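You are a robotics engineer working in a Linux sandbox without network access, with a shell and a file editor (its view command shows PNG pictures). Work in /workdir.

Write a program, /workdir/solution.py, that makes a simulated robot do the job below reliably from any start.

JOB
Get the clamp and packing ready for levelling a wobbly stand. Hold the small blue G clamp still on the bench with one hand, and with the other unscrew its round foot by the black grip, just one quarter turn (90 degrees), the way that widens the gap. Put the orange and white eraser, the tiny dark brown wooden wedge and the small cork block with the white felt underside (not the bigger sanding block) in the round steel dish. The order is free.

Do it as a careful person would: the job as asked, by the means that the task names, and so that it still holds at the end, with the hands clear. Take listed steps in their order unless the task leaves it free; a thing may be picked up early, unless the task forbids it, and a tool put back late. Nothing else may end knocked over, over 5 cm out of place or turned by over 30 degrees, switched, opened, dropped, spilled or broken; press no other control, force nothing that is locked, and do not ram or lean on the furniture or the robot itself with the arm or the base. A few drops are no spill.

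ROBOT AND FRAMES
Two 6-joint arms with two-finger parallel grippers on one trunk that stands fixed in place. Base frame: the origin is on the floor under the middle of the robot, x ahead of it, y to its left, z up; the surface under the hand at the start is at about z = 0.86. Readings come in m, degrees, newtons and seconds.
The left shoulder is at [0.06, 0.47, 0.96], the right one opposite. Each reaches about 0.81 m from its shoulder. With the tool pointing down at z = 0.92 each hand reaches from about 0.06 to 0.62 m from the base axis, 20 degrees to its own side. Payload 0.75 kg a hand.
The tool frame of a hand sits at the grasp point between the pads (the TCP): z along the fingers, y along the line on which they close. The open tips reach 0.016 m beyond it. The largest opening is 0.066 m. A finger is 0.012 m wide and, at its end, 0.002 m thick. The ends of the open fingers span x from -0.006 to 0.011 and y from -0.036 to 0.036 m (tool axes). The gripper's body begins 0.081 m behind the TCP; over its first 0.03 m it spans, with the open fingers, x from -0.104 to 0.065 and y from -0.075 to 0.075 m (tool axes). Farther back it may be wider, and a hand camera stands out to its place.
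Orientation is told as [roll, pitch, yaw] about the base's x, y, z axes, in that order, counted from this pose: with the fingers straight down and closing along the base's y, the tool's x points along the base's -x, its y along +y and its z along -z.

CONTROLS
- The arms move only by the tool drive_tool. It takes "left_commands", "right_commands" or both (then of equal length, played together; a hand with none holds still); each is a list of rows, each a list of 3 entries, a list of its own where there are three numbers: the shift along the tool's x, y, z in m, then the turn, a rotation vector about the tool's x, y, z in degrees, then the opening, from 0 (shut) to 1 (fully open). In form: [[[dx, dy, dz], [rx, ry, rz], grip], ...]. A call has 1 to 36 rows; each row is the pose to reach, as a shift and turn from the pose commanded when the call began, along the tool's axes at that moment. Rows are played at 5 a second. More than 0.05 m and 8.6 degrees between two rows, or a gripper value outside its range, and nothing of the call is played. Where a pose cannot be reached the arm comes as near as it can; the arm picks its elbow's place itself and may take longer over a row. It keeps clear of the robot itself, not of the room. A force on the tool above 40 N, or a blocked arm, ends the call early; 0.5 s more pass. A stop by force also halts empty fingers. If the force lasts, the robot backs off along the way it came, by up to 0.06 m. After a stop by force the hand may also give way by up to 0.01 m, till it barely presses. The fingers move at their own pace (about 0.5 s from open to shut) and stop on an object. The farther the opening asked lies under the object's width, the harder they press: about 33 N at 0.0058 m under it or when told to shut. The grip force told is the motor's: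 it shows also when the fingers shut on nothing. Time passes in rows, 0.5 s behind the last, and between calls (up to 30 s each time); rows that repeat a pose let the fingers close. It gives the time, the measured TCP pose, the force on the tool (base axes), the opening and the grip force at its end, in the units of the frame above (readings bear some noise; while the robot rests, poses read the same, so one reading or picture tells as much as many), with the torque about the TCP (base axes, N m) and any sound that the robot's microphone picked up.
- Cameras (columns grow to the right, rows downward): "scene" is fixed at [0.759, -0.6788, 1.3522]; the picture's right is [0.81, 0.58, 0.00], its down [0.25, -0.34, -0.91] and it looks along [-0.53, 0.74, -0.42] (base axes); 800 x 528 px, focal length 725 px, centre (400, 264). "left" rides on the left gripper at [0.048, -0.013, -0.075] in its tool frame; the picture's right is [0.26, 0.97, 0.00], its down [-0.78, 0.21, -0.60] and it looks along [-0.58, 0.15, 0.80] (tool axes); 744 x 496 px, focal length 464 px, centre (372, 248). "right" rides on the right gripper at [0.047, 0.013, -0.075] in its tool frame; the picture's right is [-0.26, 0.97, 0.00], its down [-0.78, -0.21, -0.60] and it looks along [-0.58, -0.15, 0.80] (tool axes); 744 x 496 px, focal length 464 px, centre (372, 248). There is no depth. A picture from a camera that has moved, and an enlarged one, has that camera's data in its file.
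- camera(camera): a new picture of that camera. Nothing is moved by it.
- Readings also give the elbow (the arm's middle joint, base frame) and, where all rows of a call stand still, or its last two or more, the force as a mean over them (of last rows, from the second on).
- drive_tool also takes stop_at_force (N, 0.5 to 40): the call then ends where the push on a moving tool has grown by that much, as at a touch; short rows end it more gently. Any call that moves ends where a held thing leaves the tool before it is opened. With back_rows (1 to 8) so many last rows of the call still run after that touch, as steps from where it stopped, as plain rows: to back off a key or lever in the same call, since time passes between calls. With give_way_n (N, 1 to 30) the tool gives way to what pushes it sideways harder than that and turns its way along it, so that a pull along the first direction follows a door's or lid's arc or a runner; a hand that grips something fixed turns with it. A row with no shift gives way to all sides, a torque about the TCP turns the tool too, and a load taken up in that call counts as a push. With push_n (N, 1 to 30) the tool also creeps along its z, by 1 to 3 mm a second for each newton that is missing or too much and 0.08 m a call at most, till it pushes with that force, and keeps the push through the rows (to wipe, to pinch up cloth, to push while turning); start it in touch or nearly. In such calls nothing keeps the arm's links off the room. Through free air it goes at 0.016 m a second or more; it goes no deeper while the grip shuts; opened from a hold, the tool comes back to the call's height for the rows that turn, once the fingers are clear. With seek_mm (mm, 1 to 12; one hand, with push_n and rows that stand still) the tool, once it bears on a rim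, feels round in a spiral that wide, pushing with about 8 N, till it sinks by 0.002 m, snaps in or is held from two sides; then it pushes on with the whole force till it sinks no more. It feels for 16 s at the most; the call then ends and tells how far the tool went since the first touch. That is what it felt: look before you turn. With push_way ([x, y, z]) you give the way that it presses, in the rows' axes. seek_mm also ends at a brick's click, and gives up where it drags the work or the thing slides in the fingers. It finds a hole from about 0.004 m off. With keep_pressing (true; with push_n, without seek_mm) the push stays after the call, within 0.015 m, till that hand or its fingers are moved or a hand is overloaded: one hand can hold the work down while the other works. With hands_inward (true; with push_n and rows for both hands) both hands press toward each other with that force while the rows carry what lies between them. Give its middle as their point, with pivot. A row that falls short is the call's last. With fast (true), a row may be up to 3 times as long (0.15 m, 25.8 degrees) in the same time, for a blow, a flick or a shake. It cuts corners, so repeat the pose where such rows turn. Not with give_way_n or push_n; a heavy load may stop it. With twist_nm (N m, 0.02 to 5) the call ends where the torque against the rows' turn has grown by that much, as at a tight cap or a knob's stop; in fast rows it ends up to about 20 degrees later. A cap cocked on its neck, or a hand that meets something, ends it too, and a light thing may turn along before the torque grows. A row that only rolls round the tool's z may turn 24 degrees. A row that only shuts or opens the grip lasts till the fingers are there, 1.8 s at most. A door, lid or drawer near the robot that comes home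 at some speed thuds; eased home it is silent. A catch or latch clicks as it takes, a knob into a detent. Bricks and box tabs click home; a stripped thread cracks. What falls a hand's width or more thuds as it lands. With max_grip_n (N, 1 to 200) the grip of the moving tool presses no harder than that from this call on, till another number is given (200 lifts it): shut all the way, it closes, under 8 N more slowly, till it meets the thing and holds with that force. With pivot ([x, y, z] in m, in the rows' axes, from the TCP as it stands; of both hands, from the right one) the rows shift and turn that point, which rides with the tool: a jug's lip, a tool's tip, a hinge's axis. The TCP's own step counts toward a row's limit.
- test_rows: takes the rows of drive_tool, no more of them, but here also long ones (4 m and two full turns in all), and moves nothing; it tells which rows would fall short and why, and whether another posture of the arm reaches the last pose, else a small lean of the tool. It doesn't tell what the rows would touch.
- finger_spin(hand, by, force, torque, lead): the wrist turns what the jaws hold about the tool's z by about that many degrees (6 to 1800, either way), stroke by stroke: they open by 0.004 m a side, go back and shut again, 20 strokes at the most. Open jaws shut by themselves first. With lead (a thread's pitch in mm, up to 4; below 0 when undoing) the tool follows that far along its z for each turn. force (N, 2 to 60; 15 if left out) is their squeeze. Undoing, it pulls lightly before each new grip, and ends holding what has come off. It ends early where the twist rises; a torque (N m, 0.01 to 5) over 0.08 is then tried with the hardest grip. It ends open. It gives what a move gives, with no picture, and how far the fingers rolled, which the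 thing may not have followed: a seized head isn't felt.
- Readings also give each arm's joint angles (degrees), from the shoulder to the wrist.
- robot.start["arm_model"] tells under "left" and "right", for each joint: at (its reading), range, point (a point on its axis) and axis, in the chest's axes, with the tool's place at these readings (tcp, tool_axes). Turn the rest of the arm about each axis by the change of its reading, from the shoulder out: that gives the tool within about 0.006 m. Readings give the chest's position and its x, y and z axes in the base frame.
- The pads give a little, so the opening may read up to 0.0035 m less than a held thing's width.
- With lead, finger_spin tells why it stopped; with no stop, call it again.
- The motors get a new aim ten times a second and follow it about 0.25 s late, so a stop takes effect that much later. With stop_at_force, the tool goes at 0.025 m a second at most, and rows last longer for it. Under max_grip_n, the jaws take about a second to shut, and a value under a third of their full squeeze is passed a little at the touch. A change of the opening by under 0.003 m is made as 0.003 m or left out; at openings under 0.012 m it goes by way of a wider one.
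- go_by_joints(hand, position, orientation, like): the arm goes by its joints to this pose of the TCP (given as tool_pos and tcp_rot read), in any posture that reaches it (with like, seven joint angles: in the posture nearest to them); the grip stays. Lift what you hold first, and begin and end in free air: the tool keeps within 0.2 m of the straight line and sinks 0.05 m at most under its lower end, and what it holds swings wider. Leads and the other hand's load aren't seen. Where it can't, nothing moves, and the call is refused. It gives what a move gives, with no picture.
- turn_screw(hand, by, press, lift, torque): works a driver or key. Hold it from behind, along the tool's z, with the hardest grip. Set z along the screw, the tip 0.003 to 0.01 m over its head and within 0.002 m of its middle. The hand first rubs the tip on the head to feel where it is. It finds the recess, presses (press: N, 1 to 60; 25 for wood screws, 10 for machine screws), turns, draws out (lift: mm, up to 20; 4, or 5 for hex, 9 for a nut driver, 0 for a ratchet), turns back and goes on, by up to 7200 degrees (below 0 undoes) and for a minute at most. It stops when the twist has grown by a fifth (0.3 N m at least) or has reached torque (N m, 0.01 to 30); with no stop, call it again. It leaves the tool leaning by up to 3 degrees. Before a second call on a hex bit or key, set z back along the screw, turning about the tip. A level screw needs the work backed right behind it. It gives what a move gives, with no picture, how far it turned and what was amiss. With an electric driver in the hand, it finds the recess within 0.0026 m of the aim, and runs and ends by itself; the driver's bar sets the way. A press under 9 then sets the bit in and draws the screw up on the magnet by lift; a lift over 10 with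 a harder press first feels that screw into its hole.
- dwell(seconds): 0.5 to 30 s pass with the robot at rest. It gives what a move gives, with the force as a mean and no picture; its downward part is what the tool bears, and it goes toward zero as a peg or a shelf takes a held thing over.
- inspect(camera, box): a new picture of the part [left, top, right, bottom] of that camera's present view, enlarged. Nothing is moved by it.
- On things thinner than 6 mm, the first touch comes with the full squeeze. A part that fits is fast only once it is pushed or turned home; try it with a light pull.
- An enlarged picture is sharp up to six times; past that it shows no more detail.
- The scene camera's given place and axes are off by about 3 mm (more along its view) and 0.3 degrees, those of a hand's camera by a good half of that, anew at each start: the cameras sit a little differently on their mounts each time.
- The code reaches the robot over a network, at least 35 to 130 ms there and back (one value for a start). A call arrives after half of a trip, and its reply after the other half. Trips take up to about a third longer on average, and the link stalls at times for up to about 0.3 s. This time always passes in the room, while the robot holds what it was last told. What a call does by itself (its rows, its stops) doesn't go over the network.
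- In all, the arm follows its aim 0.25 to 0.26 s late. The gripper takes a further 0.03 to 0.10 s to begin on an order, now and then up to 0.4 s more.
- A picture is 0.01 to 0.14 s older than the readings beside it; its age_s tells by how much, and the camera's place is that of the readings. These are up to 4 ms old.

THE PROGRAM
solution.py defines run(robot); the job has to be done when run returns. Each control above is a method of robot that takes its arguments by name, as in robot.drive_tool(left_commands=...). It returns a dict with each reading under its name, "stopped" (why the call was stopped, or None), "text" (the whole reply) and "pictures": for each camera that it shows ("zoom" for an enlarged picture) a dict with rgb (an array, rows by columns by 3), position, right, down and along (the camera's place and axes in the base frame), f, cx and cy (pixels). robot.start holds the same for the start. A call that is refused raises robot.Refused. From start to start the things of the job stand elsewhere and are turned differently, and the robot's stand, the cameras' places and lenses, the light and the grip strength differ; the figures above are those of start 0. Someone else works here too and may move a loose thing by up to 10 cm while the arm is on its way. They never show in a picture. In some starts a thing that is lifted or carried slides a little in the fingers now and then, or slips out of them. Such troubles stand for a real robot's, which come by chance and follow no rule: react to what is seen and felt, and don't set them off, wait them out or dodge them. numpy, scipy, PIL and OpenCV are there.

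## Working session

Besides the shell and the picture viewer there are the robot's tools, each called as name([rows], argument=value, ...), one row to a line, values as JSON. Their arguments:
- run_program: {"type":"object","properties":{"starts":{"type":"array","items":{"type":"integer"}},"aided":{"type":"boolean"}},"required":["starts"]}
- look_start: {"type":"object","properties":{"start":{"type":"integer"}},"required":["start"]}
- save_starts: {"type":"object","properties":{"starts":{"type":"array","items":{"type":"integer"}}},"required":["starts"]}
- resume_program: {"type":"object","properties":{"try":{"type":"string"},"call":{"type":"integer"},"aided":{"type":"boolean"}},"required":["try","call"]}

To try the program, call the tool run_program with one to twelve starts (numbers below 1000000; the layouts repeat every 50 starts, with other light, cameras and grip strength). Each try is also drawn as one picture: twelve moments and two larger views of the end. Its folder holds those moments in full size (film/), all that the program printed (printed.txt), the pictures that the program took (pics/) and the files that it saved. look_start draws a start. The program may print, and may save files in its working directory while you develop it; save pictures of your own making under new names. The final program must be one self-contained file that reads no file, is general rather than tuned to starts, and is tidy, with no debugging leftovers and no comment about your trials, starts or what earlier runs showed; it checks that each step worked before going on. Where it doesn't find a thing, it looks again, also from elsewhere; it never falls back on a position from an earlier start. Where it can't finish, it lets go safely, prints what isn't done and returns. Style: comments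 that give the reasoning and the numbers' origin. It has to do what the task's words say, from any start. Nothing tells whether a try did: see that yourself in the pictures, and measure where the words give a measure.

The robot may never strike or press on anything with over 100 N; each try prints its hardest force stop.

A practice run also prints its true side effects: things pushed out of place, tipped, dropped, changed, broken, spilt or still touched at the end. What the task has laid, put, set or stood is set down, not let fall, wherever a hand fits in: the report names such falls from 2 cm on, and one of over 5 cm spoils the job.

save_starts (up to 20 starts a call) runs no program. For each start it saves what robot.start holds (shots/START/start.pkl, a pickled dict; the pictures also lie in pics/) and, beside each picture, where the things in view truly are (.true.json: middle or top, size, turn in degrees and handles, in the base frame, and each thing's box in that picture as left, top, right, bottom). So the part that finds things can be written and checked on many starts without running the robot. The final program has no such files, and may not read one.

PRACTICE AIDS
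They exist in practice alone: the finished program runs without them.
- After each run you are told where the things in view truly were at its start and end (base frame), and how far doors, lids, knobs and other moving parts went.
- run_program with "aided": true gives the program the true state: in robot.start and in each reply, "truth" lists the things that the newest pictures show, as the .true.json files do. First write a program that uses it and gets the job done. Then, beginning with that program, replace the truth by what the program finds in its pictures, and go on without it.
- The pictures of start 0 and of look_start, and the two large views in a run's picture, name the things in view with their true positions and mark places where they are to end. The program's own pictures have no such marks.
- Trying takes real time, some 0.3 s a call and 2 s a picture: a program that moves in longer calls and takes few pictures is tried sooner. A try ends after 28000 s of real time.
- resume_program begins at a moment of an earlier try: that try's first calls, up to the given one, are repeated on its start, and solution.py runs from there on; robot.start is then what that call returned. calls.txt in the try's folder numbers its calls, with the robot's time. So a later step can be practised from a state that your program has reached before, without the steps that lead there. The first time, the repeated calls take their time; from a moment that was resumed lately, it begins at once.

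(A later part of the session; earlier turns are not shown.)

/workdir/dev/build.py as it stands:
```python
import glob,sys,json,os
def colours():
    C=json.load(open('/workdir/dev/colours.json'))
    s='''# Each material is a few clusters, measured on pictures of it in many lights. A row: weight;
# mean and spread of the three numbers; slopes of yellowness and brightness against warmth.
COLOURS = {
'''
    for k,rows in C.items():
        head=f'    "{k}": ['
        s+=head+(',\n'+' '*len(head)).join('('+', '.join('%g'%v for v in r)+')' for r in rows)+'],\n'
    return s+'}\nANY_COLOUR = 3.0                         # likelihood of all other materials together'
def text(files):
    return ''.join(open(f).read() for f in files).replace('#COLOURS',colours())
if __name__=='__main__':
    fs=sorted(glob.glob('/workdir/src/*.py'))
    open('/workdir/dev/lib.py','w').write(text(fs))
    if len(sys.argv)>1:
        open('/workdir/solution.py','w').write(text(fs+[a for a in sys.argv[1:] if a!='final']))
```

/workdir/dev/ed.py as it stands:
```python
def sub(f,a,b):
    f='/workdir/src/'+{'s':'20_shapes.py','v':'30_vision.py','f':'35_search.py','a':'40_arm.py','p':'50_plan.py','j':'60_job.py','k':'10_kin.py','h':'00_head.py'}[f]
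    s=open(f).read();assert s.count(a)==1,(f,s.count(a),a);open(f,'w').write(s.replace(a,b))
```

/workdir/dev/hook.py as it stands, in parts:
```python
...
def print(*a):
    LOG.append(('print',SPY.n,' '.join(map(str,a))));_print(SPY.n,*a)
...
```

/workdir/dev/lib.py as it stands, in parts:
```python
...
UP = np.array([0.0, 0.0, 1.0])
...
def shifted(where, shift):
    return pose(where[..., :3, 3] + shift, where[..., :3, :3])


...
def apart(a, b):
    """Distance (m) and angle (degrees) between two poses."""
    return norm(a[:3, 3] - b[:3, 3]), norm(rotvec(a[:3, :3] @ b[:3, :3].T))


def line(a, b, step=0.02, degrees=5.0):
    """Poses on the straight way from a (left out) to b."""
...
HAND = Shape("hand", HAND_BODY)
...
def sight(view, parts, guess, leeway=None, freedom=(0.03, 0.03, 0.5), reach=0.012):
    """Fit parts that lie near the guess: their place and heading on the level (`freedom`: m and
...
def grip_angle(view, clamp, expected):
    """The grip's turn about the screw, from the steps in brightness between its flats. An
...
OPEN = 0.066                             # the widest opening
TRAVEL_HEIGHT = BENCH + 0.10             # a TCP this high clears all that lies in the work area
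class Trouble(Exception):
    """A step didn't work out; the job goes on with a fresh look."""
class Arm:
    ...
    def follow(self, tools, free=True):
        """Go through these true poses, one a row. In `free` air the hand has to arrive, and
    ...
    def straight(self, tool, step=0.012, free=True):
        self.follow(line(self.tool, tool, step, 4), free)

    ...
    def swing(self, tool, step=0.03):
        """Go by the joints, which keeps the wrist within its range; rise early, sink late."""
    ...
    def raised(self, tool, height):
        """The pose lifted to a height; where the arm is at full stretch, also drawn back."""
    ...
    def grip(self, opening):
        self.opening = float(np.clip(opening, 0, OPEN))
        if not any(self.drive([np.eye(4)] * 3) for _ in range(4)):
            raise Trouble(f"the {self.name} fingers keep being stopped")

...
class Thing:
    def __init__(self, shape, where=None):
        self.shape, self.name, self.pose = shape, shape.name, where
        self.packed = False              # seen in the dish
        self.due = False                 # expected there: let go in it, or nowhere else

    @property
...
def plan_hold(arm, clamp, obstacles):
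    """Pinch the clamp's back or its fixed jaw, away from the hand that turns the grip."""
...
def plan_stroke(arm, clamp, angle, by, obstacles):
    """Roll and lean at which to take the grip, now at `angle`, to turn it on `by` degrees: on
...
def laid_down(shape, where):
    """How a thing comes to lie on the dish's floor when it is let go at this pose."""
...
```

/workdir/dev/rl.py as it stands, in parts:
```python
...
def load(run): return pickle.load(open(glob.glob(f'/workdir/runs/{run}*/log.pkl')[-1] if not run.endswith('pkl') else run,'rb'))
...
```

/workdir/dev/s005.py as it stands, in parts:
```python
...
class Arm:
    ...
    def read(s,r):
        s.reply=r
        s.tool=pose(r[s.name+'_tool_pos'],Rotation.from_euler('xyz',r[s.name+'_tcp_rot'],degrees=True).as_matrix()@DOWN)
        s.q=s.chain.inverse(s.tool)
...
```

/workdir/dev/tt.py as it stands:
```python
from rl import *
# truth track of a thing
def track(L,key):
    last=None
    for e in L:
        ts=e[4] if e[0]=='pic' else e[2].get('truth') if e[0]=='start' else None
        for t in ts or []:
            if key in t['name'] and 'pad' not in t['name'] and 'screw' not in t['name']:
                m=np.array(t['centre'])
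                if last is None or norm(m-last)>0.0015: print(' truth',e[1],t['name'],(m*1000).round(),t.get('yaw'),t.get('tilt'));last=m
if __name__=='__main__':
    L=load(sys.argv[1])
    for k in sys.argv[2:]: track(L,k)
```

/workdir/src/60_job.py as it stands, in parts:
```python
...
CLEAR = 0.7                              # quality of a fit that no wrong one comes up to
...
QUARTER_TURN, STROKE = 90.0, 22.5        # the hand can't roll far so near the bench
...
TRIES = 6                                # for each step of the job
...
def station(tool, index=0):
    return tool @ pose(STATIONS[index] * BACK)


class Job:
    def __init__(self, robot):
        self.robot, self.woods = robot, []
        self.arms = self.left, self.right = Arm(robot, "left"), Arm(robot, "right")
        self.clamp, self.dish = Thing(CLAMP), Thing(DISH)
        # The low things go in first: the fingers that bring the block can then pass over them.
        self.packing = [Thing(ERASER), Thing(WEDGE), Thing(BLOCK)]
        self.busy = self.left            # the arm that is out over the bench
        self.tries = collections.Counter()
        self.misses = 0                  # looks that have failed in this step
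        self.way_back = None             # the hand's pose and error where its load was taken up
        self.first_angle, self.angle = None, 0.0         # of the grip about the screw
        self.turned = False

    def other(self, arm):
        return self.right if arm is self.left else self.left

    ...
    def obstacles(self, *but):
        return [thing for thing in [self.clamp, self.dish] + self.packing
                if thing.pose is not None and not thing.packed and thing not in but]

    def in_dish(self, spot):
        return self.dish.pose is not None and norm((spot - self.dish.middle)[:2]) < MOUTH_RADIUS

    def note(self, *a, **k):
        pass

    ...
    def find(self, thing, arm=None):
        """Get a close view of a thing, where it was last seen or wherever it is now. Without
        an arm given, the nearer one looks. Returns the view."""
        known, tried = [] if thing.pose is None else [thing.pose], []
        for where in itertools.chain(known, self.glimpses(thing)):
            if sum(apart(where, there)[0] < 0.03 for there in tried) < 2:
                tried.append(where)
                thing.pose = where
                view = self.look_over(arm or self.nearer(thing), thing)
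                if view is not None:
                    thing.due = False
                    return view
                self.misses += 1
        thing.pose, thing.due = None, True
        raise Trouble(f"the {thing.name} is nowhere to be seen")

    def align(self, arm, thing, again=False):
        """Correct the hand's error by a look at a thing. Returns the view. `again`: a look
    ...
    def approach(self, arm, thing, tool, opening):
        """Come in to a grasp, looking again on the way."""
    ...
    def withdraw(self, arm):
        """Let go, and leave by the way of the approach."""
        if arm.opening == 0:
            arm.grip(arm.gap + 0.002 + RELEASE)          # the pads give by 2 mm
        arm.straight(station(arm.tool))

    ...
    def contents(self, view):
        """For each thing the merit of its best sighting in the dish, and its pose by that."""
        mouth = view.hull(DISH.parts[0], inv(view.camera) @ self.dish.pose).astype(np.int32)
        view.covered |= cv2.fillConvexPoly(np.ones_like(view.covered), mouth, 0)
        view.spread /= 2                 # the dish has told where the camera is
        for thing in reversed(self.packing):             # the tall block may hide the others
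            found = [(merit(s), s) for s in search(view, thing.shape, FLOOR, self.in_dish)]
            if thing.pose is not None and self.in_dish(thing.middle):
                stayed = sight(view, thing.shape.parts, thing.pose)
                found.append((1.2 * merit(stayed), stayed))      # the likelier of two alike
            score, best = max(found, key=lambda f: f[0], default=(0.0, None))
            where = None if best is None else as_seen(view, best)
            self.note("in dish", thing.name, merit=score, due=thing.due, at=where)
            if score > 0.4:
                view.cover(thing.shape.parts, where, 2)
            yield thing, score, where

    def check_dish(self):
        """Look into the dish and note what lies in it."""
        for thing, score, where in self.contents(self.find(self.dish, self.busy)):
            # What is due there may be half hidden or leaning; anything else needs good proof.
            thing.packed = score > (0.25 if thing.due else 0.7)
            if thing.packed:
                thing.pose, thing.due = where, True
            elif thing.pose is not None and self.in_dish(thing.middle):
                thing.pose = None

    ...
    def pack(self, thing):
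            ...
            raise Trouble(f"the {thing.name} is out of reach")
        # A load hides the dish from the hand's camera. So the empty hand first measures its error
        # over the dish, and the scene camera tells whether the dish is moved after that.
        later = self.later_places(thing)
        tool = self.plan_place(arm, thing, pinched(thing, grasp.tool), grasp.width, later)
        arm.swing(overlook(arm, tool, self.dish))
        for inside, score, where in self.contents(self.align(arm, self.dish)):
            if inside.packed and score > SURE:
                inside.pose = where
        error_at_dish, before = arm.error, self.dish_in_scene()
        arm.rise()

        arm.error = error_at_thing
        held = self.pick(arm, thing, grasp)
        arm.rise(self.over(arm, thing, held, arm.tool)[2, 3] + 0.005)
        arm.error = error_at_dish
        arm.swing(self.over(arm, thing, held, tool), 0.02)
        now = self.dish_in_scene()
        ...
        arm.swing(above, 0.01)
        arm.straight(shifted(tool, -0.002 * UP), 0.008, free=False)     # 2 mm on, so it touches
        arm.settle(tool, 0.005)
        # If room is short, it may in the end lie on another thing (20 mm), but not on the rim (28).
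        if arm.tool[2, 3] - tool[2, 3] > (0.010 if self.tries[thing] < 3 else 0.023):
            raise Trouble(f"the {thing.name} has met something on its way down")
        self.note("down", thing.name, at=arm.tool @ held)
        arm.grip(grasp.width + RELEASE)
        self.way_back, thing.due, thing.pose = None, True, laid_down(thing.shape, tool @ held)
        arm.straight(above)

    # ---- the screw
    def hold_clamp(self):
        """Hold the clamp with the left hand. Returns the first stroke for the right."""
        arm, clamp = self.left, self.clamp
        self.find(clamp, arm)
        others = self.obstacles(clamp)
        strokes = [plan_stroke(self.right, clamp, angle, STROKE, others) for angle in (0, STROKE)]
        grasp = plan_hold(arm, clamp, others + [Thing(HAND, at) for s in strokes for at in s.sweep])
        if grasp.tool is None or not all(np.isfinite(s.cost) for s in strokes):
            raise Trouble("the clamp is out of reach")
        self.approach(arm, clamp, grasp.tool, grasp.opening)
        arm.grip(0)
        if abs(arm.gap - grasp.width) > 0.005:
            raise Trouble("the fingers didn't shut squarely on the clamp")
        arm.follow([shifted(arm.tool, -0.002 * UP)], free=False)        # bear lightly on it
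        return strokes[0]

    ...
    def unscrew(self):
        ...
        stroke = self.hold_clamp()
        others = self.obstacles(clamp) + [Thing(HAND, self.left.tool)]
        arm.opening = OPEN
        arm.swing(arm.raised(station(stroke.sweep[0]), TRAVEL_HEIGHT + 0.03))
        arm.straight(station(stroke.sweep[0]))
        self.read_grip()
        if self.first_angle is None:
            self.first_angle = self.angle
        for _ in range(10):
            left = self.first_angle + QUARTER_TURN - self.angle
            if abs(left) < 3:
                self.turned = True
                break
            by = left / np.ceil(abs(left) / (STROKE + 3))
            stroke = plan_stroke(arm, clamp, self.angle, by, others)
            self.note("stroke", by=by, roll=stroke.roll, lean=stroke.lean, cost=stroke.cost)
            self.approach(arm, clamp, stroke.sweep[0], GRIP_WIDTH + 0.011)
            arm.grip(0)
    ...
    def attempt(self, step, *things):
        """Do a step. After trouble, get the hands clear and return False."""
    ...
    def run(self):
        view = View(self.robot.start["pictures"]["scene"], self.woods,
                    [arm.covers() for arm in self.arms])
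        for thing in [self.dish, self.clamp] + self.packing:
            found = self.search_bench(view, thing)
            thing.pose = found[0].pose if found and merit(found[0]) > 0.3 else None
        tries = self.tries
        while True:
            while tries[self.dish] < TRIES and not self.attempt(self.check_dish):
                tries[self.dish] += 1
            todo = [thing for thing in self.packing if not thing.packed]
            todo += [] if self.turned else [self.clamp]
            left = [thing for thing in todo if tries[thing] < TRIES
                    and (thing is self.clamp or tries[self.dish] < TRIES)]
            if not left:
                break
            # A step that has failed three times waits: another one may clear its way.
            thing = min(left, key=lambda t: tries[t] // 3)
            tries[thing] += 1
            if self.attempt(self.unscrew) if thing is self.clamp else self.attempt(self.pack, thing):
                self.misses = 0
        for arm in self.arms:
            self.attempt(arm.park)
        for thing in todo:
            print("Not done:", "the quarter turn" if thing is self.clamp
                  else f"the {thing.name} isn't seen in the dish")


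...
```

View /workdir/v/a.jpg

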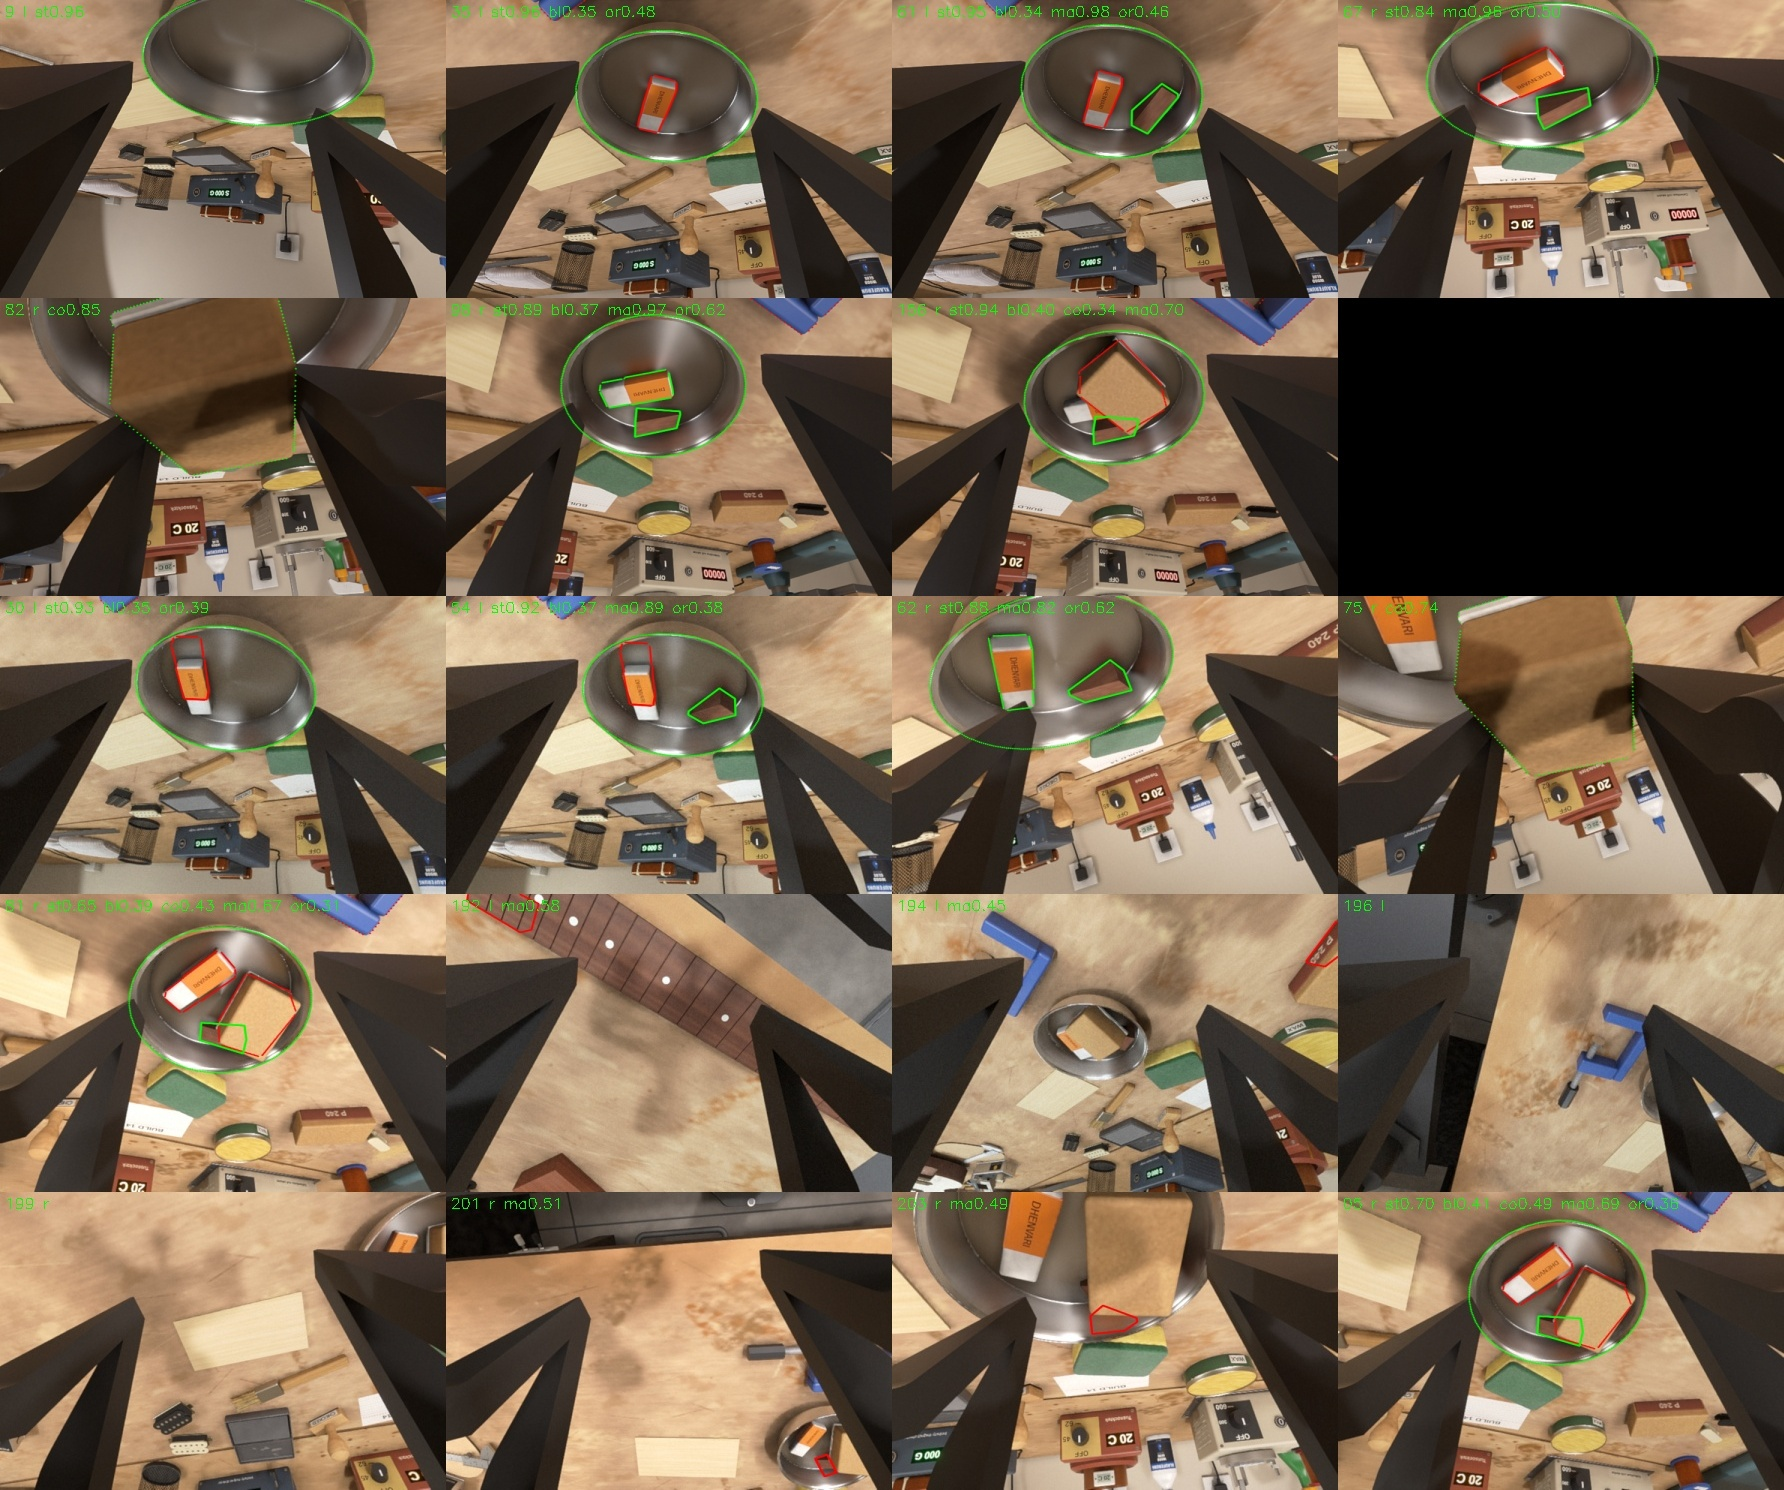

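```bash
cd /workdir/dev && python - <<'E'
from ed import sub
sub('p','''        self.packed = False              # seen in the dish
        self.due = False                 # expected there: let go in it, or nowhere else
''','''        self.packed = False              # in the dish, by the last look
        self.stowed = None               # its pose when it was last let go or seen in the dish
        self.missing = False             # a search of the whole bench hasn't found it
''')
sub('j','''                    thing.due = False
''','''                    thing.stowed, thing.missing = None, False
''')
sub('j','thing.pose, thing.due = None, True','thing.pose, thing.missing = None, True')
sub('j','''            if thing.pose is not None and self.in_dish(thing.middle):
                stayed = sight(view, thing.shape.parts, thing.pose)
''','''            if thing.stowed is not None and self.in_dish(thing.stowed[:3, 3]):
                stayed = sight(view, thing.shape.parts, thing.stowed)
''')
sub('j','merit=score, due=thing.due, at=where','merit=score, due=thing.stowed is not None, at=where')
sub('j','''            # What is due there may be half hidden or leaning; anything else needs good proof.
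            thing.packed = score > (0.25 if thing.due else 0.7)
            if thing.packed:
                thing.pose, thing.due = where, True
''','''            # What was put there, or is nowhere else, may be half hidden or leaning and needs less
            # proof. If both hold, it lies under another thing.
            clues = (thing.stowed is not None) + thing.missing
            thing.packed = where is not None and score > (CLEAR, 0.25, -1)[clues]
            if thing.packed:
                thing.pose = thing.stowed = where
''')
sub('j','''                inside.pose = where
''','''                inside.pose = inside.stowed = where
''')
sub('j','''        self.way_back, thing.due, thing.pose = None, True, laid_down(thing.shape, tool @ held)
''','''        self.way_back = None
        thing.pose = thing.stowed = laid_down(thing.shape, tool @ held)
''')
s=open('/workdir/src/60_job.py').read()
i,j=s.index('    def hold_clamp(self):'),s.index('        for _ in range(10):\n            left')
s=s[:i]+'''    def hold_clamp(self, obstacles):
        arm, clamp = self.left, self.clamp
        grasp = plan_hold(arm, clamp, obstacles)
        if grasp.tool is None:
            raise Trouble("the clamp is out of the left arm's reach")
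        self.approach(arm, clamp, grasp.tool, grasp.opening)
        arm.grip(0)
        if abs(arm.gap - grasp.width) > 0.005:
            raise Trouble("the fingers didn't shut squarely on the clamp")

    def return_clamp(self):
        """The clamp may not end 5 cm or 30 degrees from its place, so if someone has moved it, it
        is slid back. Two sightings differ by up to 3 cm; far more than 10 cm is a wrong one."""
        arm, clamp, place = self.left, self.clamp, self.clamp_place
        shift, angle = apart(clamp.pose, place)
        if (shift > 0.035 or angle > 20) and shift < 0.13 and angle < 50:
            others = self.obstacles(clamp)
            back = clamp.pose @ inv(place)               # the hand needs room at both ends
            self.hold_clamp(others + [Thing(other.shape, back @ other.pose) for other in others])
            arm.follow(line(clamp.pose, place, 0.006, 2) @ inv(clamp.pose) @ arm.tool, free=False)
            clamp.pose = place
            self.withdraw(arm)
            self.find(clamp, arm)

    def read_grip(self, looks=1):
        """Correct the grip's angle, as it was reckoned from the strokes, by looking at it. Each
        look takes up more of the hand's error, so the later ones count."""
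        angles = [grip_angle(self.align(self.right, self.clamp), self.clamp.pose, self.angle)
                  for _ in range(looks)]
        angles = [angle for angle in angles if angle is not None]
        self.note("grip", expected=self.angle, angle=angles[-1] if angles else None)
        if angles:
            self.angle = np.median(angles[-3:])

    def unscrew(self):
        """Hold the clamp with the left hand, and turn the grip in strokes with the right, like a
        person with finger and thumb."""
        arm, clamp = self.right, self.clamp
        self.find(clamp, self.left)
        if self.clamp_place is not None and self.tries[clamp] <= TRIES / 2:
            self.return_clamp()
        others = self.obstacles(clamp)
        strokes = [plan_stroke(arm, clamp, angle, STROKE, others) for angle in (0, STROKE)]
        if not all(np.isfinite(stroke.cost) for stroke in strokes):
            raise Trouble("the grip is out of the right arm's reach")
        self.hold_clamp(others + [Thing(HAND, at) for stroke in strokes for at in stroke.sweep])
        self.left.follow([shifted(self.left.tool, -0.002 * UP)], free=False)    # bear lightly on it
        others.append(Thing(HAND, self.left.tool))
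        arm.opening = OPEN
        arm.swing(arm.raised(station(strokes[0].sweep[0]), TRAVEL_HEIGHT + 0.03))
        arm.straight(station(strokes[0].sweep[0]))
        self.read_grip(looks=4)
        if self.first_angle is None:
            self.first_angle = self.angle
'''+s[j:]
open('/workdir/src/60_job.py','w').write(s)
sub('j','''        self.first_angle, self.angle''','''        self.clamp_place = None          # its pose at the start
        self.first_angle, self.angle''')
sub('j','''        tries = self.tries
        while True:''','''        self.clamp_place, tries = self.clamp.pose, self.tries
        # How the later things can be taken decides what room the first one has to leave them.
        for thing in self.packing[:0:-1]:
            self.attempt(self.find, thing)
        while True:''')
E
grep -n "\.due" ../src/*.py; cd .. && python dev/build.py dev/hook.py; cd dev; python - <<'E'
from tt import *
for f in sorted(glob.glob('/workdir/runs/0[01][0-9]_start*/log.pkl')):
    if f.split('/')[-2][:3] not in('009','010','011','015'): continue
    L=pickle.load(open(f,'rb'));P=[]
    for e in L:
        ts=e[4] if e[0]=='pic' else e[2].get('truth') if e[0]=='start' else None
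        for t in ts or []:
            if t['name']=='steel parts dish':
                m=(np.array(t['centre'][:2])*1000).round().astype(int).tolist()+[t['yaw']]
                if not P or P[-1][1]!=m: P.append((e[1],m))
    if len(P)>1: print(f.split('/')[-2],P)
E
```

```text
010_start18 [(0, [541, 39, 180.0]), (55, [541, 39, -180.0])]
010_start21 [(0, [600, -10, -90.0]), (77, [601, -10, -88.0])]
010_start3 [(0, [550, -10, -90.0]), (9, [514, 65, -90.0]), (12, [512, 69, -90.0])]
011_start11 [(0, [500, -60, -90.0]), (9, [476, -5, -90.0])]
011_start14 [(0, [550, 40, -90.0]), (9, [536, -10, -88.0])]
011_start16 [(0, [542, 1, -3.0]), (9, [555, -55, -1.0])]
011_start4 [(0, [550, -10, -90.0]), (9, [549, 60, -94.0])]
011_start6 [(0, [550, -10, -90.0]), (36, [531, 44, -103.0]), (105, [531, 44, -102.0])]
```

```bash
cd /workdir; ls; wc -l src/*.py; cat src/60_job.py
```

```text
dev
pics
runs
shots
solution.py
src
start0
v
   10 src/00_head.py
   90 src/10_kin.py
  106 src/20_shapes.py
  188 src/30_vision.py
  143 src/35_search.py
  192 src/40_arm.py
  272 src/50_plan.py
  470 src/60_job.py
 1471 total
# -------------------------------------------------------------------------- job
SURE = 0.6                               # merit of a close sighting that can be acted on
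CLEAR = 0.7                              # quality of a fit that no wrong one comes up to
CARRY_HEIGHT = BENCH + DISH_HEIGHT + 0.018      # of a carried thing's underside
RELEASE = 0.007                          # how much wider than a thing the fingers open to let go
QUARTER_TURN, STROKE = 90.0, 22.5        # the hand can't roll far so near the bench
SWERVES = (0, 25, -25)                   # after a miss the camera looks from another side,
STEEPER = (0, 0, 15, 30)                 # and after more of them the hand comes in steeper
TRIES = 6                                # for each step of the job


def corrected(view, sighting):
    """Put a hand's view where a sighting says that it truly is."""
    tool = view.pivot @ sighting.error
    view.camera, view.pivot = tool @ inv(view.pivot) @ view.camera, tool


def as_seen(view, sighting):
    """A sighted thing's pose if the camera is right, so that all the error is the thing's."""
    return view.pivot @ inv(view.pivot @ sighting.error) @ sighting.pose


def station(tool, index=0):
    return tool @ pose(STATIONS[index] * BACK)


class Job:
    def __init__(self, robot):
        self.robot, self.woods = robot, []
        self.arms = self.left, self.right = Arm(robot, "left"), Arm(robot, "right")
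        self.clamp, self.dish = Thing(CLAMP), Thing(DISH)
        # The low things go in first: the fingers that bring the block can then pass over them.
        self.packing = [Thing(ERASER), Thing(WEDGE), Thing(BLOCK)]
        self.busy = self.left            # the arm that is out over the bench
        self.tries = collections.Counter()
        self.misses = 0                  # looks that have failed in this step
        self.way_back = None             # the hand's pose and error where its load was taken up
        self.clamp_place = None          # its pose at the start
        self.first_angle, self.angle = None, 0.0         # of the grip about the screw
        self.turned = False

    def other(self, arm):
        return self.right if arm is self.left else self.left

    def nearer(self, thing):
        return min(self.arms, key=lambda arm: arm.distance(thing.middle))

    def obstacles(self, *but):
        return [thing for thing in [self.clamp, self.dish] + self.packing
                if thing.pose is not None and not thing.packed and thing not in but]

    def in_dish(self, spot):
        return self.dish.pose is not None and norm((spot - self.dish.middle)[:2]) < MOUTH_RADIUS

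    def note(self, *a, **k):
        pass

    # ---- looking
    def scene_view(self):
        picture = self.robot.camera(camera="scene")["pictures"]["scene"]
        return View(picture, self.woods, [arm.covers() for arm in self.arms])

    def hand_view(self, arm):
        return arm.view([self.other(arm).covers()])

    def search_bench(self, view, thing, reach=np.inf):
        """Sightings within this reach of the camera. The dish's mirror images are left out."""
        return search(view, thing.shape, BENCH,
                      lambda spot: (norm(spot - view.camera[:3, 3]) < reach
                                    and (thing is self.dish or not self.in_dish(spot))))

    def locate(self, view, thing, known=False):
        """A sighting near the camera: where the thing was or, failing that, elsewhere. One that
        is known to be there needs less proof: it may be half out of the picture, or in glare."""
        sighting = sight(view, thing.shape.parts, thing.pose)
        # The hand's error may have put the first guess too far off for that.
        for shift, reach in [(0, 0.028)] + [(shift, 0.016) for shift in ring(0.018, 0, 6)]:
            if sighting.quality < CLEAR:
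                rival = sight(view, thing.shape.parts, shifted(thing.pose, shift), reach=reach)
                sighting = rival if merit(rival) > merit(sighting) + 0.05 else sighting
        good = merit(sighting) > SURE or known and sighting.quality > 0.4 and sighting.visible > 0.1
        if sighting.quality < CLEAR or not good:
            found = self.search_bench(view, thing, 0.4)
            if found and merit(found[0]) > max(SURE, merit(sighting) + 0.05):
                sighting, good = found[0], True
        if thing is self.dish:           # it is round: its heading tells nothing
            sighting = sighting._replace(pose=pose(sighting.pose[:3, 3]))
        return sighting if good else None

    def hover(self, arm, point, distance=0.24):
        """Bring the hand's camera over a point, as steeply as the reach allows. The point then
        shows 7 degrees above the picture's middle, clear of the fingers."""
        axes = hand_axes(arm.heading(point) + SWERVES[self.misses % 3], 0, np.arange(-10, 46, 5.0))
        ahead = apply(arm.mount, distance * np.array([[0, -0.125, 1]]))[0]
        tools = shifted(axes, point - axes[:, :3, :3] @ ahead)
        tools[:, 2, 3] = np.maximum(tools[:, 2, 3], TRAVEL_HEIGHT)
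        slack = arm.chain.slack(tools)
        if slack.max() < 0:
            return False
        self.other(arm).park()
        arm.rise()
        self.busy, arm.error, arm.opening = arm, np.eye(4), OPEN
        arm.swing(tools[np.argmax(slack >= min(8, slack.max()))])
        return True

    def look_over(self, arm, thing):
        """Look at a thing from above, and note its neighbours in the same picture. Returns the
        view, or None if the thing isn't there."""
        for _ in range(3):
            aimed = thing.middle
            if not self.hover(arm, aimed):
                return None
            view = self.hand_view(arm)
            sighting = self.locate(view, thing)
            if sighting is None:
                return None
            thing.pose = sighting.pose
            if norm(thing.middle - aimed) < 0.04:
                break
        arm.error = sighting.error
        corrected(view, sighting)
        for neighbour in self.obstacles(thing):
            if norm(neighbour.middle - thing.middle) < 0.2:
                seen = sight(view, neighbour.shape.parts, neighbour.pose, view.spread / 4)
                if merit(seen) > SURE:
                    neighbour.pose = pose(seen.pose[:3, 3]) if neighbour is self.dish else seen.pose
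        return view

    def glimpses(self, thing):
        """Poses worth a close look: from the scene camera, then from above the whole bench."""
        for arm in self.arms:
            arm.park()
        yield from (s.pose for s in self.search_bench(self.scene_view(), thing) if merit(s) > 0.3)
        for y, x in itertools.product((0.28, 0.0, -0.28), (0.55, 0.33)):
            arm = self.left if y >= 0 else self.right
            if self.hover(arm, np.array([x, y, BENCH]), 0.36):
                found = self.search_bench(self.hand_view(arm), thing)
                yield from (s.pose for s in found if merit(s) > 0.5)

    def find(self, thing, arm=None):
        """Get a close view of a thing, where it was last seen or wherever it is now. Without
        an arm given, the nearer one looks. Returns the view."""
        known, tried = [] if thing.pose is None else [thing.pose], []
        for where in itertools.chain(known, self.glimpses(thing)):
            if sum(apart(where, there)[0] < 0.03 for there in tried) < 2:
                tried.append(where)
                thing.pose = where
                view = self.look_over(arm or self.nearer(thing), thing)
                if view is not None:
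                    thing.stowed, thing.missing = None, False
                    return view
                self.misses += 1
        thing.pose, thing.missing = None, True
        raise Trouble(f"the {thing.name} is nowhere to be seen")

    def align(self, arm, thing, again=False):
        """Correct the hand's error by a look at a thing. Returns the view. `again`: a look
        from close by has told most of the error already, and will do if this one is unclear."""
        view = self.hand_view(arm)
        view.spread *= 0.4 if again else 1.0
        sighting = self.locate(view, thing, known=True)
        if sighting is None:
            if again and sight(view, thing.shape.parts, thing.pose).quality > 0.15:
                return view
            self.misses += 1
            raise Trouble(f"the {thing.name} is out of sight")
        shift, angle = apart(sighting.pose, thing.pose)
        if shift > 0.035 or angle > 15:  # more than the errors of two postures can explain
            thing.pose = sighting.pose
            raise Trouble(f"the {thing.name} has moved")
        # The rest is put down to the hand, so that the thing keeps its place among the others.
        change = thing.pose @ inv(as_seen(view, sighting))
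        arm.error = inv(arm.reading) @ change @ arm.tool
        view.camera, view.pivot = change @ view.camera, change @ view.pivot
        return view

    # ---- taking and letting go
    def approach(self, arm, thing, tool, opening):
        """Come in to a grasp, looking again on the way."""
        arm.swing(station(tool))
        self.align(arm, thing)
        arm.grip(opening)
        arm.straight(station(tool, 1))
        self.align(arm, thing, again=True)
        arm.settle(station(tool, 1), 0.003)
        arm.straight(tool, 0.008, free=False)
        arm.settle(tool)

    def withdraw(self, arm):
        """Let go, and leave by the way of the approach."""
        if arm.opening == 0:
            arm.grip(arm.gap + 0.002 + RELEASE)          # the pads give by 2 mm
        arm.straight(station(arm.tool))

    def recover(self):
        """After trouble: put a load back where it came from, and get both hands clear."""
        if self.way_back is not None and self.busy.holds():
            arm, (tool, error) = self.busy, self.way_back
            above = arm.raised(tool, tool[2, 3] + CARRY_HEIGHT - BENCH)
            arm.rise(above[2, 3] + 0.01)
            arm.error = error
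            arm.swing(above, 0.02)
            arm.straight(tool, 0.008, free=False)
        self.way_back = None
        for arm in (self.right, self.left):
            if arm.tool[2, 3] < BENCH + DISH_HEIGHT:
                if not self.in_dish(arm.tool[:3, 3]):
                    self.withdraw(arm)
                elif arm.opening == 0:
                    arm.grip(arm.gap + RELEASE)
            arm.rise()

    # ---- packing
    def contents(self, view):
        """For each thing the merit of its best sighting in the dish, and its pose by that."""
        mouth = view.hull(DISH.parts[0], inv(view.camera) @ self.dish.pose).astype(np.int32)
        view.covered |= cv2.fillConvexPoly(np.ones_like(view.covered), mouth, 0)
        view.spread /= 2                 # the dish has told where the camera is
        for thing in reversed(self.packing):             # the tall block may hide the others
            found = [(merit(s), s) for s in search(view, thing.shape, FLOOR, self.in_dish)]
            if thing.stowed is not None and self.in_dish(thing.stowed[:3, 3]):
                stayed = sight(view, thing.shape.parts, thing.stowed)
                found.append((1.2 * merit(stayed), stayed))      # the likelier of two alike
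            score, best = max(found, key=lambda f: f[0], default=(0.0, None))
            where = None if best is None else as_seen(view, best)
            self.note("in dish", thing.name, merit=score, due=thing.stowed is not None, at=where)
            if score > 0.4:
                view.cover(thing.shape.parts, where, 2)
            yield thing, score, where

    def check_dish(self):
        """Look into the dish and note what lies in it."""
        for thing, score, where in self.contents(self.find(self.dish, self.busy)):
            # What was put there, or is nowhere else, may be half hidden or leaning and needs less
            # proof. If both hold, it lies under another thing.
            clues = (thing.stowed is not None) + thing.missing
            thing.packed = where is not None and score > (CLEAR, 0.25, -1)[clues]
            if thing.packed:
                thing.pose = thing.stowed = where
            elif thing.pose is not None and self.in_dish(thing.middle):
                thing.pose = None

    def dish_in_scene(self):
        """The dish's place across the scene camera's line of sight (m), which it tells far better
        than the distance; None if the hand hides the dish."""
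        view = self.scene_view()
        found = [sight(view, DISH.parts, self.dish.pose)]
        if merit(found[0]) < SURE:
            found += self.search_bench(view, self.dish)
        best = max(found, key=merit)
        self.note("scene dish", merit=merit(best), visible=best.visible, at=best.pose)
        scale = norm(self.dish.middle - view.camera[:3, 3]) / view.f
        return scale * view.project(best.pose[:3, 3])[0] if merit(best) > 0.5 else None

    def in_hand(self, arm, thing, held):
        """The pose of a thing in the hand, where it may have slid from `held`."""
        view = self.hand_view(arm)
        if not arm.holds():
            raise Trouble(f"the {thing.name} has slipped out")
        # Between the pads it can only shift along the tool's x and z and turn about its y.
        sighting = sight(view, thing.shape.parts, arm.tool @ held,
                         (0.005, 0.0015, 0.004, 0.04, 0.2, 0.05), [1e-4] * 3)
        seen = inv(arm.tool) @ as_seen(view, sighting)
        self.note("in hand", thing.name, merit=merit(sighting), visible=sighting.visible, change=np.round(apart(seen, held)[0]*1000,1), angle=apart(seen, held)[1])
        return seen if merit(sighting) > SURE else held

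    def later_places(self, thing):
        """The ways to set down the other things that are still to come."""
        turns = []
        for later in self.obstacles(thing, self.clamp, self.dish):
            arm = self.nearer(later)
            grasp = plan_pick(arm, later, needed_lean(arm, self.dish.middle), [])
            if grasp.tool is not None:
                turns.append(self.places(arm, later, pinched(later, grasp.tool), grasp.width))
        return [places for places in turns if len(places.costs)]

    def places(self, arm, thing, held, width):
        beside = self.obstacles(self.dish, *self.packing)
        return places_in_dish(arm, thing.shape, held, width + RELEASE, self.dish, beside)

    def plan_place(self, arm, thing, held, width, later, near=None):
        """The hand's pose for setting a thing down, with room left for the later ones. If it
        costs little, the pose is like `near`, for which the hand's error is known."""
        places = self.places(arm, thing, held, width)
        if not len(places.costs):
            raise Trouble(f"the dish is out of the {arm.name} arm's reach")
        if near is not None:
            places.costs[:] += [np.dot(apart(tool, near), (5, 0.01)) for tool in places.tools]
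        (best, *_), cost = plan_packing([places] + later, [t for t in self.packing if t.packed])
        self.note("place", thing.name, cost=cost, lying=places.lying[best], dish=self.dish.pose)
        return places.tools[best]

    def pick(self, arm, thing, grasp):
        """Take a thing up to the carrying height. Returns its pose in the hand."""
        self.approach(arm, thing, grasp.tool, grasp.opening)
        arm.grip(0)
        # A wedge on its side is pinched where it is thinner than its full height.
        if not 0.35 * grasp.width < arm.gap < grasp.width + 0.004:
            raise Trouble(f"the fingers didn't shut squarely on the {thing.name}")
        self.way_back, held = (arm.tool, arm.error), pinched(thing, arm.tool)
        arm.straight(self.over(arm, thing, held, arm.tool))
        return self.in_hand(arm, thing, held)

    def over(self, arm, thing, held, tool):
        """The pose straight above `tool` in which the held thing clears the dish's rim."""
        lowest = apply(tool @ held, thing.shape.corners)[:, 2].min()
        return arm.raised(tool, tool[2, 3] + CARRY_HEIGHT - lowest)

    def pack(self, thing):
        self.find(thing)
        arm, error_at_thing = self.busy, self.busy.error
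        lean = needed_lean(arm, self.dish.middle) - STEEPER[self.misses % 4]
        grasp = plan_pick(arm, thing, lean, self.obstacles(thing))
        if grasp.tool is None:
            raise Trouble(f"the {thing.name} is out of reach")
        # A load hides the dish from the hand's camera. So the empty hand first measures its error
        # over the dish, and the scene camera tells whether the dish is moved after that.
        later = self.later_places(thing)
        tool = self.plan_place(arm, thing, pinched(thing, grasp.tool), grasp.width, later)
        arm.swing(overlook(arm, tool, self.dish))
        for inside, score, where in self.contents(self.align(arm, self.dish)):
            if inside.packed and score > SURE:
                inside.pose = inside.stowed = where
        error_at_dish, before = arm.error, self.dish_in_scene()
        arm.rise()

        arm.error = error_at_thing
        held = self.pick(arm, thing, grasp)
        arm.rise(self.over(arm, thing, held, arm.tool)[2, 3] + 0.005)
        arm.error = error_at_dish
        arm.swing(self.over(arm, thing, held, tool), 0.02)
        now = self.dish_in_scene()
        if before is not None and now is not None and norm(now - before) > 0.008:
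            raise Trouble("the dish has moved")
        held = self.in_hand(arm, thing, held)
        tool = self.plan_place(arm, thing, held, grasp.width, later, tool)
        above = self.over(arm, thing, held, tool)
        arm.swing(above, 0.01)
        arm.straight(shifted(tool, -0.002 * UP), 0.008, free=False)     # 2 mm on, so it touches
        arm.settle(tool, 0.005)
        # If room is short, it may in the end lie on another thing (20 mm), but not on the rim (28).
        if arm.tool[2, 3] - tool[2, 3] > (0.010 if self.tries[thing] < 3 else 0.023):
            raise Trouble(f"the {thing.name} has met something on its way down")
        self.note("down", thing.name, at=arm.tool @ held)
        arm.grip(grasp.width + RELEASE)
        self.way_back = None
        thing.pose = thing.stowed = laid_down(thing.shape, tool @ held)
        arm.straight(above)

    # ---- the screw
    def hold_clamp(self, obstacles):
        arm, clamp = self.left, self.clamp
        grasp = plan_hold(arm, clamp, obstacles)
        if grasp.tool is None:
            raise Trouble("the clamp is out of the left arm's reach")
        self.approach(arm, clamp, grasp.tool, grasp.opening)
        arm.grip(0)
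        if abs(arm.gap - grasp.width) > 0.005:
            raise Trouble("the fingers didn't shut squarely on the clamp")

    def return_clamp(self):
        """The clamp may not end 5 cm or 30 degrees from its place, so if someone has moved it, it
        is slid back. Two sightings differ by up to 3 cm; far more than 10 cm is a wrong one."""
        arm, clamp, place = self.left, self.clamp, self.clamp_place
        shift, angle = apart(clamp.pose, place)
        if (shift > 0.035 or angle > 20) and shift < 0.13 and angle < 50:
            others = self.obstacles(clamp)
            back = clamp.pose @ inv(place)               # the hand needs room at both ends
            self.hold_clamp(others + [Thing(other.shape, back @ other.pose) for other in others])
            arm.follow(line(clamp.pose, place, 0.006, 2) @ inv(clamp.pose) @ arm.tool, free=False)
            clamp.pose = place
            self.withdraw(arm)
            self.find(clamp, arm)

    def read_grip(self, looks=1):
        """Correct the grip's angle, as it was reckoned from the strokes, by looking at it. Each
        look takes up more of the hand's error, so the later ones count."""
        angles = [grip_angle(self.align(self.right, self.clamp), self.clamp.pose, self.angle)
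                  for _ in range(looks)]
        angles = [angle for angle in angles if angle is not None]
        self.note("grip", expected=self.angle, angle=angles[-1] if angles else None)
        if angles:
            self.angle = np.median(angles[-3:])

    def unscrew(self):
        """Hold the clamp with the left hand, and turn the grip in strokes with the right, like a
        person with finger and thumb."""
        arm, clamp = self.right, self.clamp
        self.find(clamp, self.left)
        if self.clamp_place is not None and self.tries[clamp] <= TRIES / 2:
            self.return_clamp()
        others = self.obstacles(clamp)
        strokes = [plan_stroke(arm, clamp, angle, STROKE, others) for angle in (0, STROKE)]
        if not all(np.isfinite(stroke.cost) for stroke in strokes):
            raise Trouble("the grip is out of the right arm's reach")
        self.hold_clamp(others + [Thing(HAND, at) for stroke in strokes for at in stroke.sweep])
        self.left.follow([shifted(self.left.tool, -0.002 * UP)], free=False)    # bear lightly on it
        others.append(Thing(HAND, self.left.tool))
        arm.opening = OPEN
        arm.swing(arm.raised(station(strokes[0].sweep[0]), TRAVEL_HEIGHT + 0.03))
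        arm.straight(station(strokes[0].sweep[0]))
        self.read_grip(looks=4)
        if self.first_angle is None:
            self.first_angle = self.angle
        for _ in range(10):
            left = self.first_angle + QUARTER_TURN - self.angle
            if abs(left) < 3:
                self.turned = True
                break
            by = left / np.ceil(abs(left) / (STROKE + 3))
            stroke = plan_stroke(arm, clamp, self.angle, by, others)
            self.note("stroke", by=by, roll=stroke.roll, lean=stroke.lean, cost=stroke.cost)
            self.approach(arm, clamp, stroke.sweep[0], GRIP_WIDTH + 0.011)
            arm.grip(0)
            if abs(arm.gap - GRIP_WIDTH) > 0.004:
                raise Trouble("the fingers didn't shut squarely on the grip")
            self.angle += by / 2         # the best guess, should the stroke be cut short
            arm.follow(on_grip(clamp, stroke.roll + np.linspace(0, by, 9)[1:], stroke.lean), False)
            self.angle += by / 2
            self.withdraw(arm)
            arm.grip(OPEN)
            self.read_grip()
        arm.park()
        self.withdraw(self.left)

    # ---- the whole
    def attempt(self, step, *things):
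        """Do a step. After trouble, get the hands clear and return False."""
        steps = [lambda: step(*things)] + [self.recover] * 3
        for count, action in enumerate(steps):
            try:
                action()
                return count == 0
            except (Trouble, self.robot.Refused) as trouble:
                print(trouble)
        return False

    def run(self):
        view = View(self.robot.start["pictures"]["scene"], self.woods,
                    [arm.covers() for arm in self.arms])
        for thing in [self.dish, self.clamp] + self.packing:
            found = self.search_bench(view, thing)
            thing.pose = found[0].pose if found and merit(found[0]) > 0.3 else None
        self.clamp_place, tries = self.clamp.pose, self.tries
        # How the later things can be taken decides what room the first one has to leave them.
        for thing in self.packing[:0:-1]:
            self.attempt(self.find, thing)
        while True:
            while tries[self.dish] < TRIES and not self.attempt(self.check_dish):
                tries[self.dish] += 1
            todo = [thing for thing in self.packing if not thing.packed]
            todo += [] if self.turned else [self.clamp]
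            left = [thing for thing in todo if tries[thing] < TRIES
                    and (thing is self.clamp or tries[self.dish] < TRIES)]
            if not left:
                break
            # A step that has failed three times waits: another one may clear its way.
            thing = min(left, key=lambda t: tries[t] // 3)
            tries[thing] += 1
            if self.attempt(self.unscrew) if thing is self.clamp else self.attempt(self.pack, thing):
                self.misses = 0
        for arm in self.arms:
            self.attempt(arm.park)
        for thing in todo:
            print("Not done:", "the quarter turn" if thing is self.clamp
                  else f"the {thing.name} isn't seen in the dish")


def run(robot):
    Job(robot).run()
```

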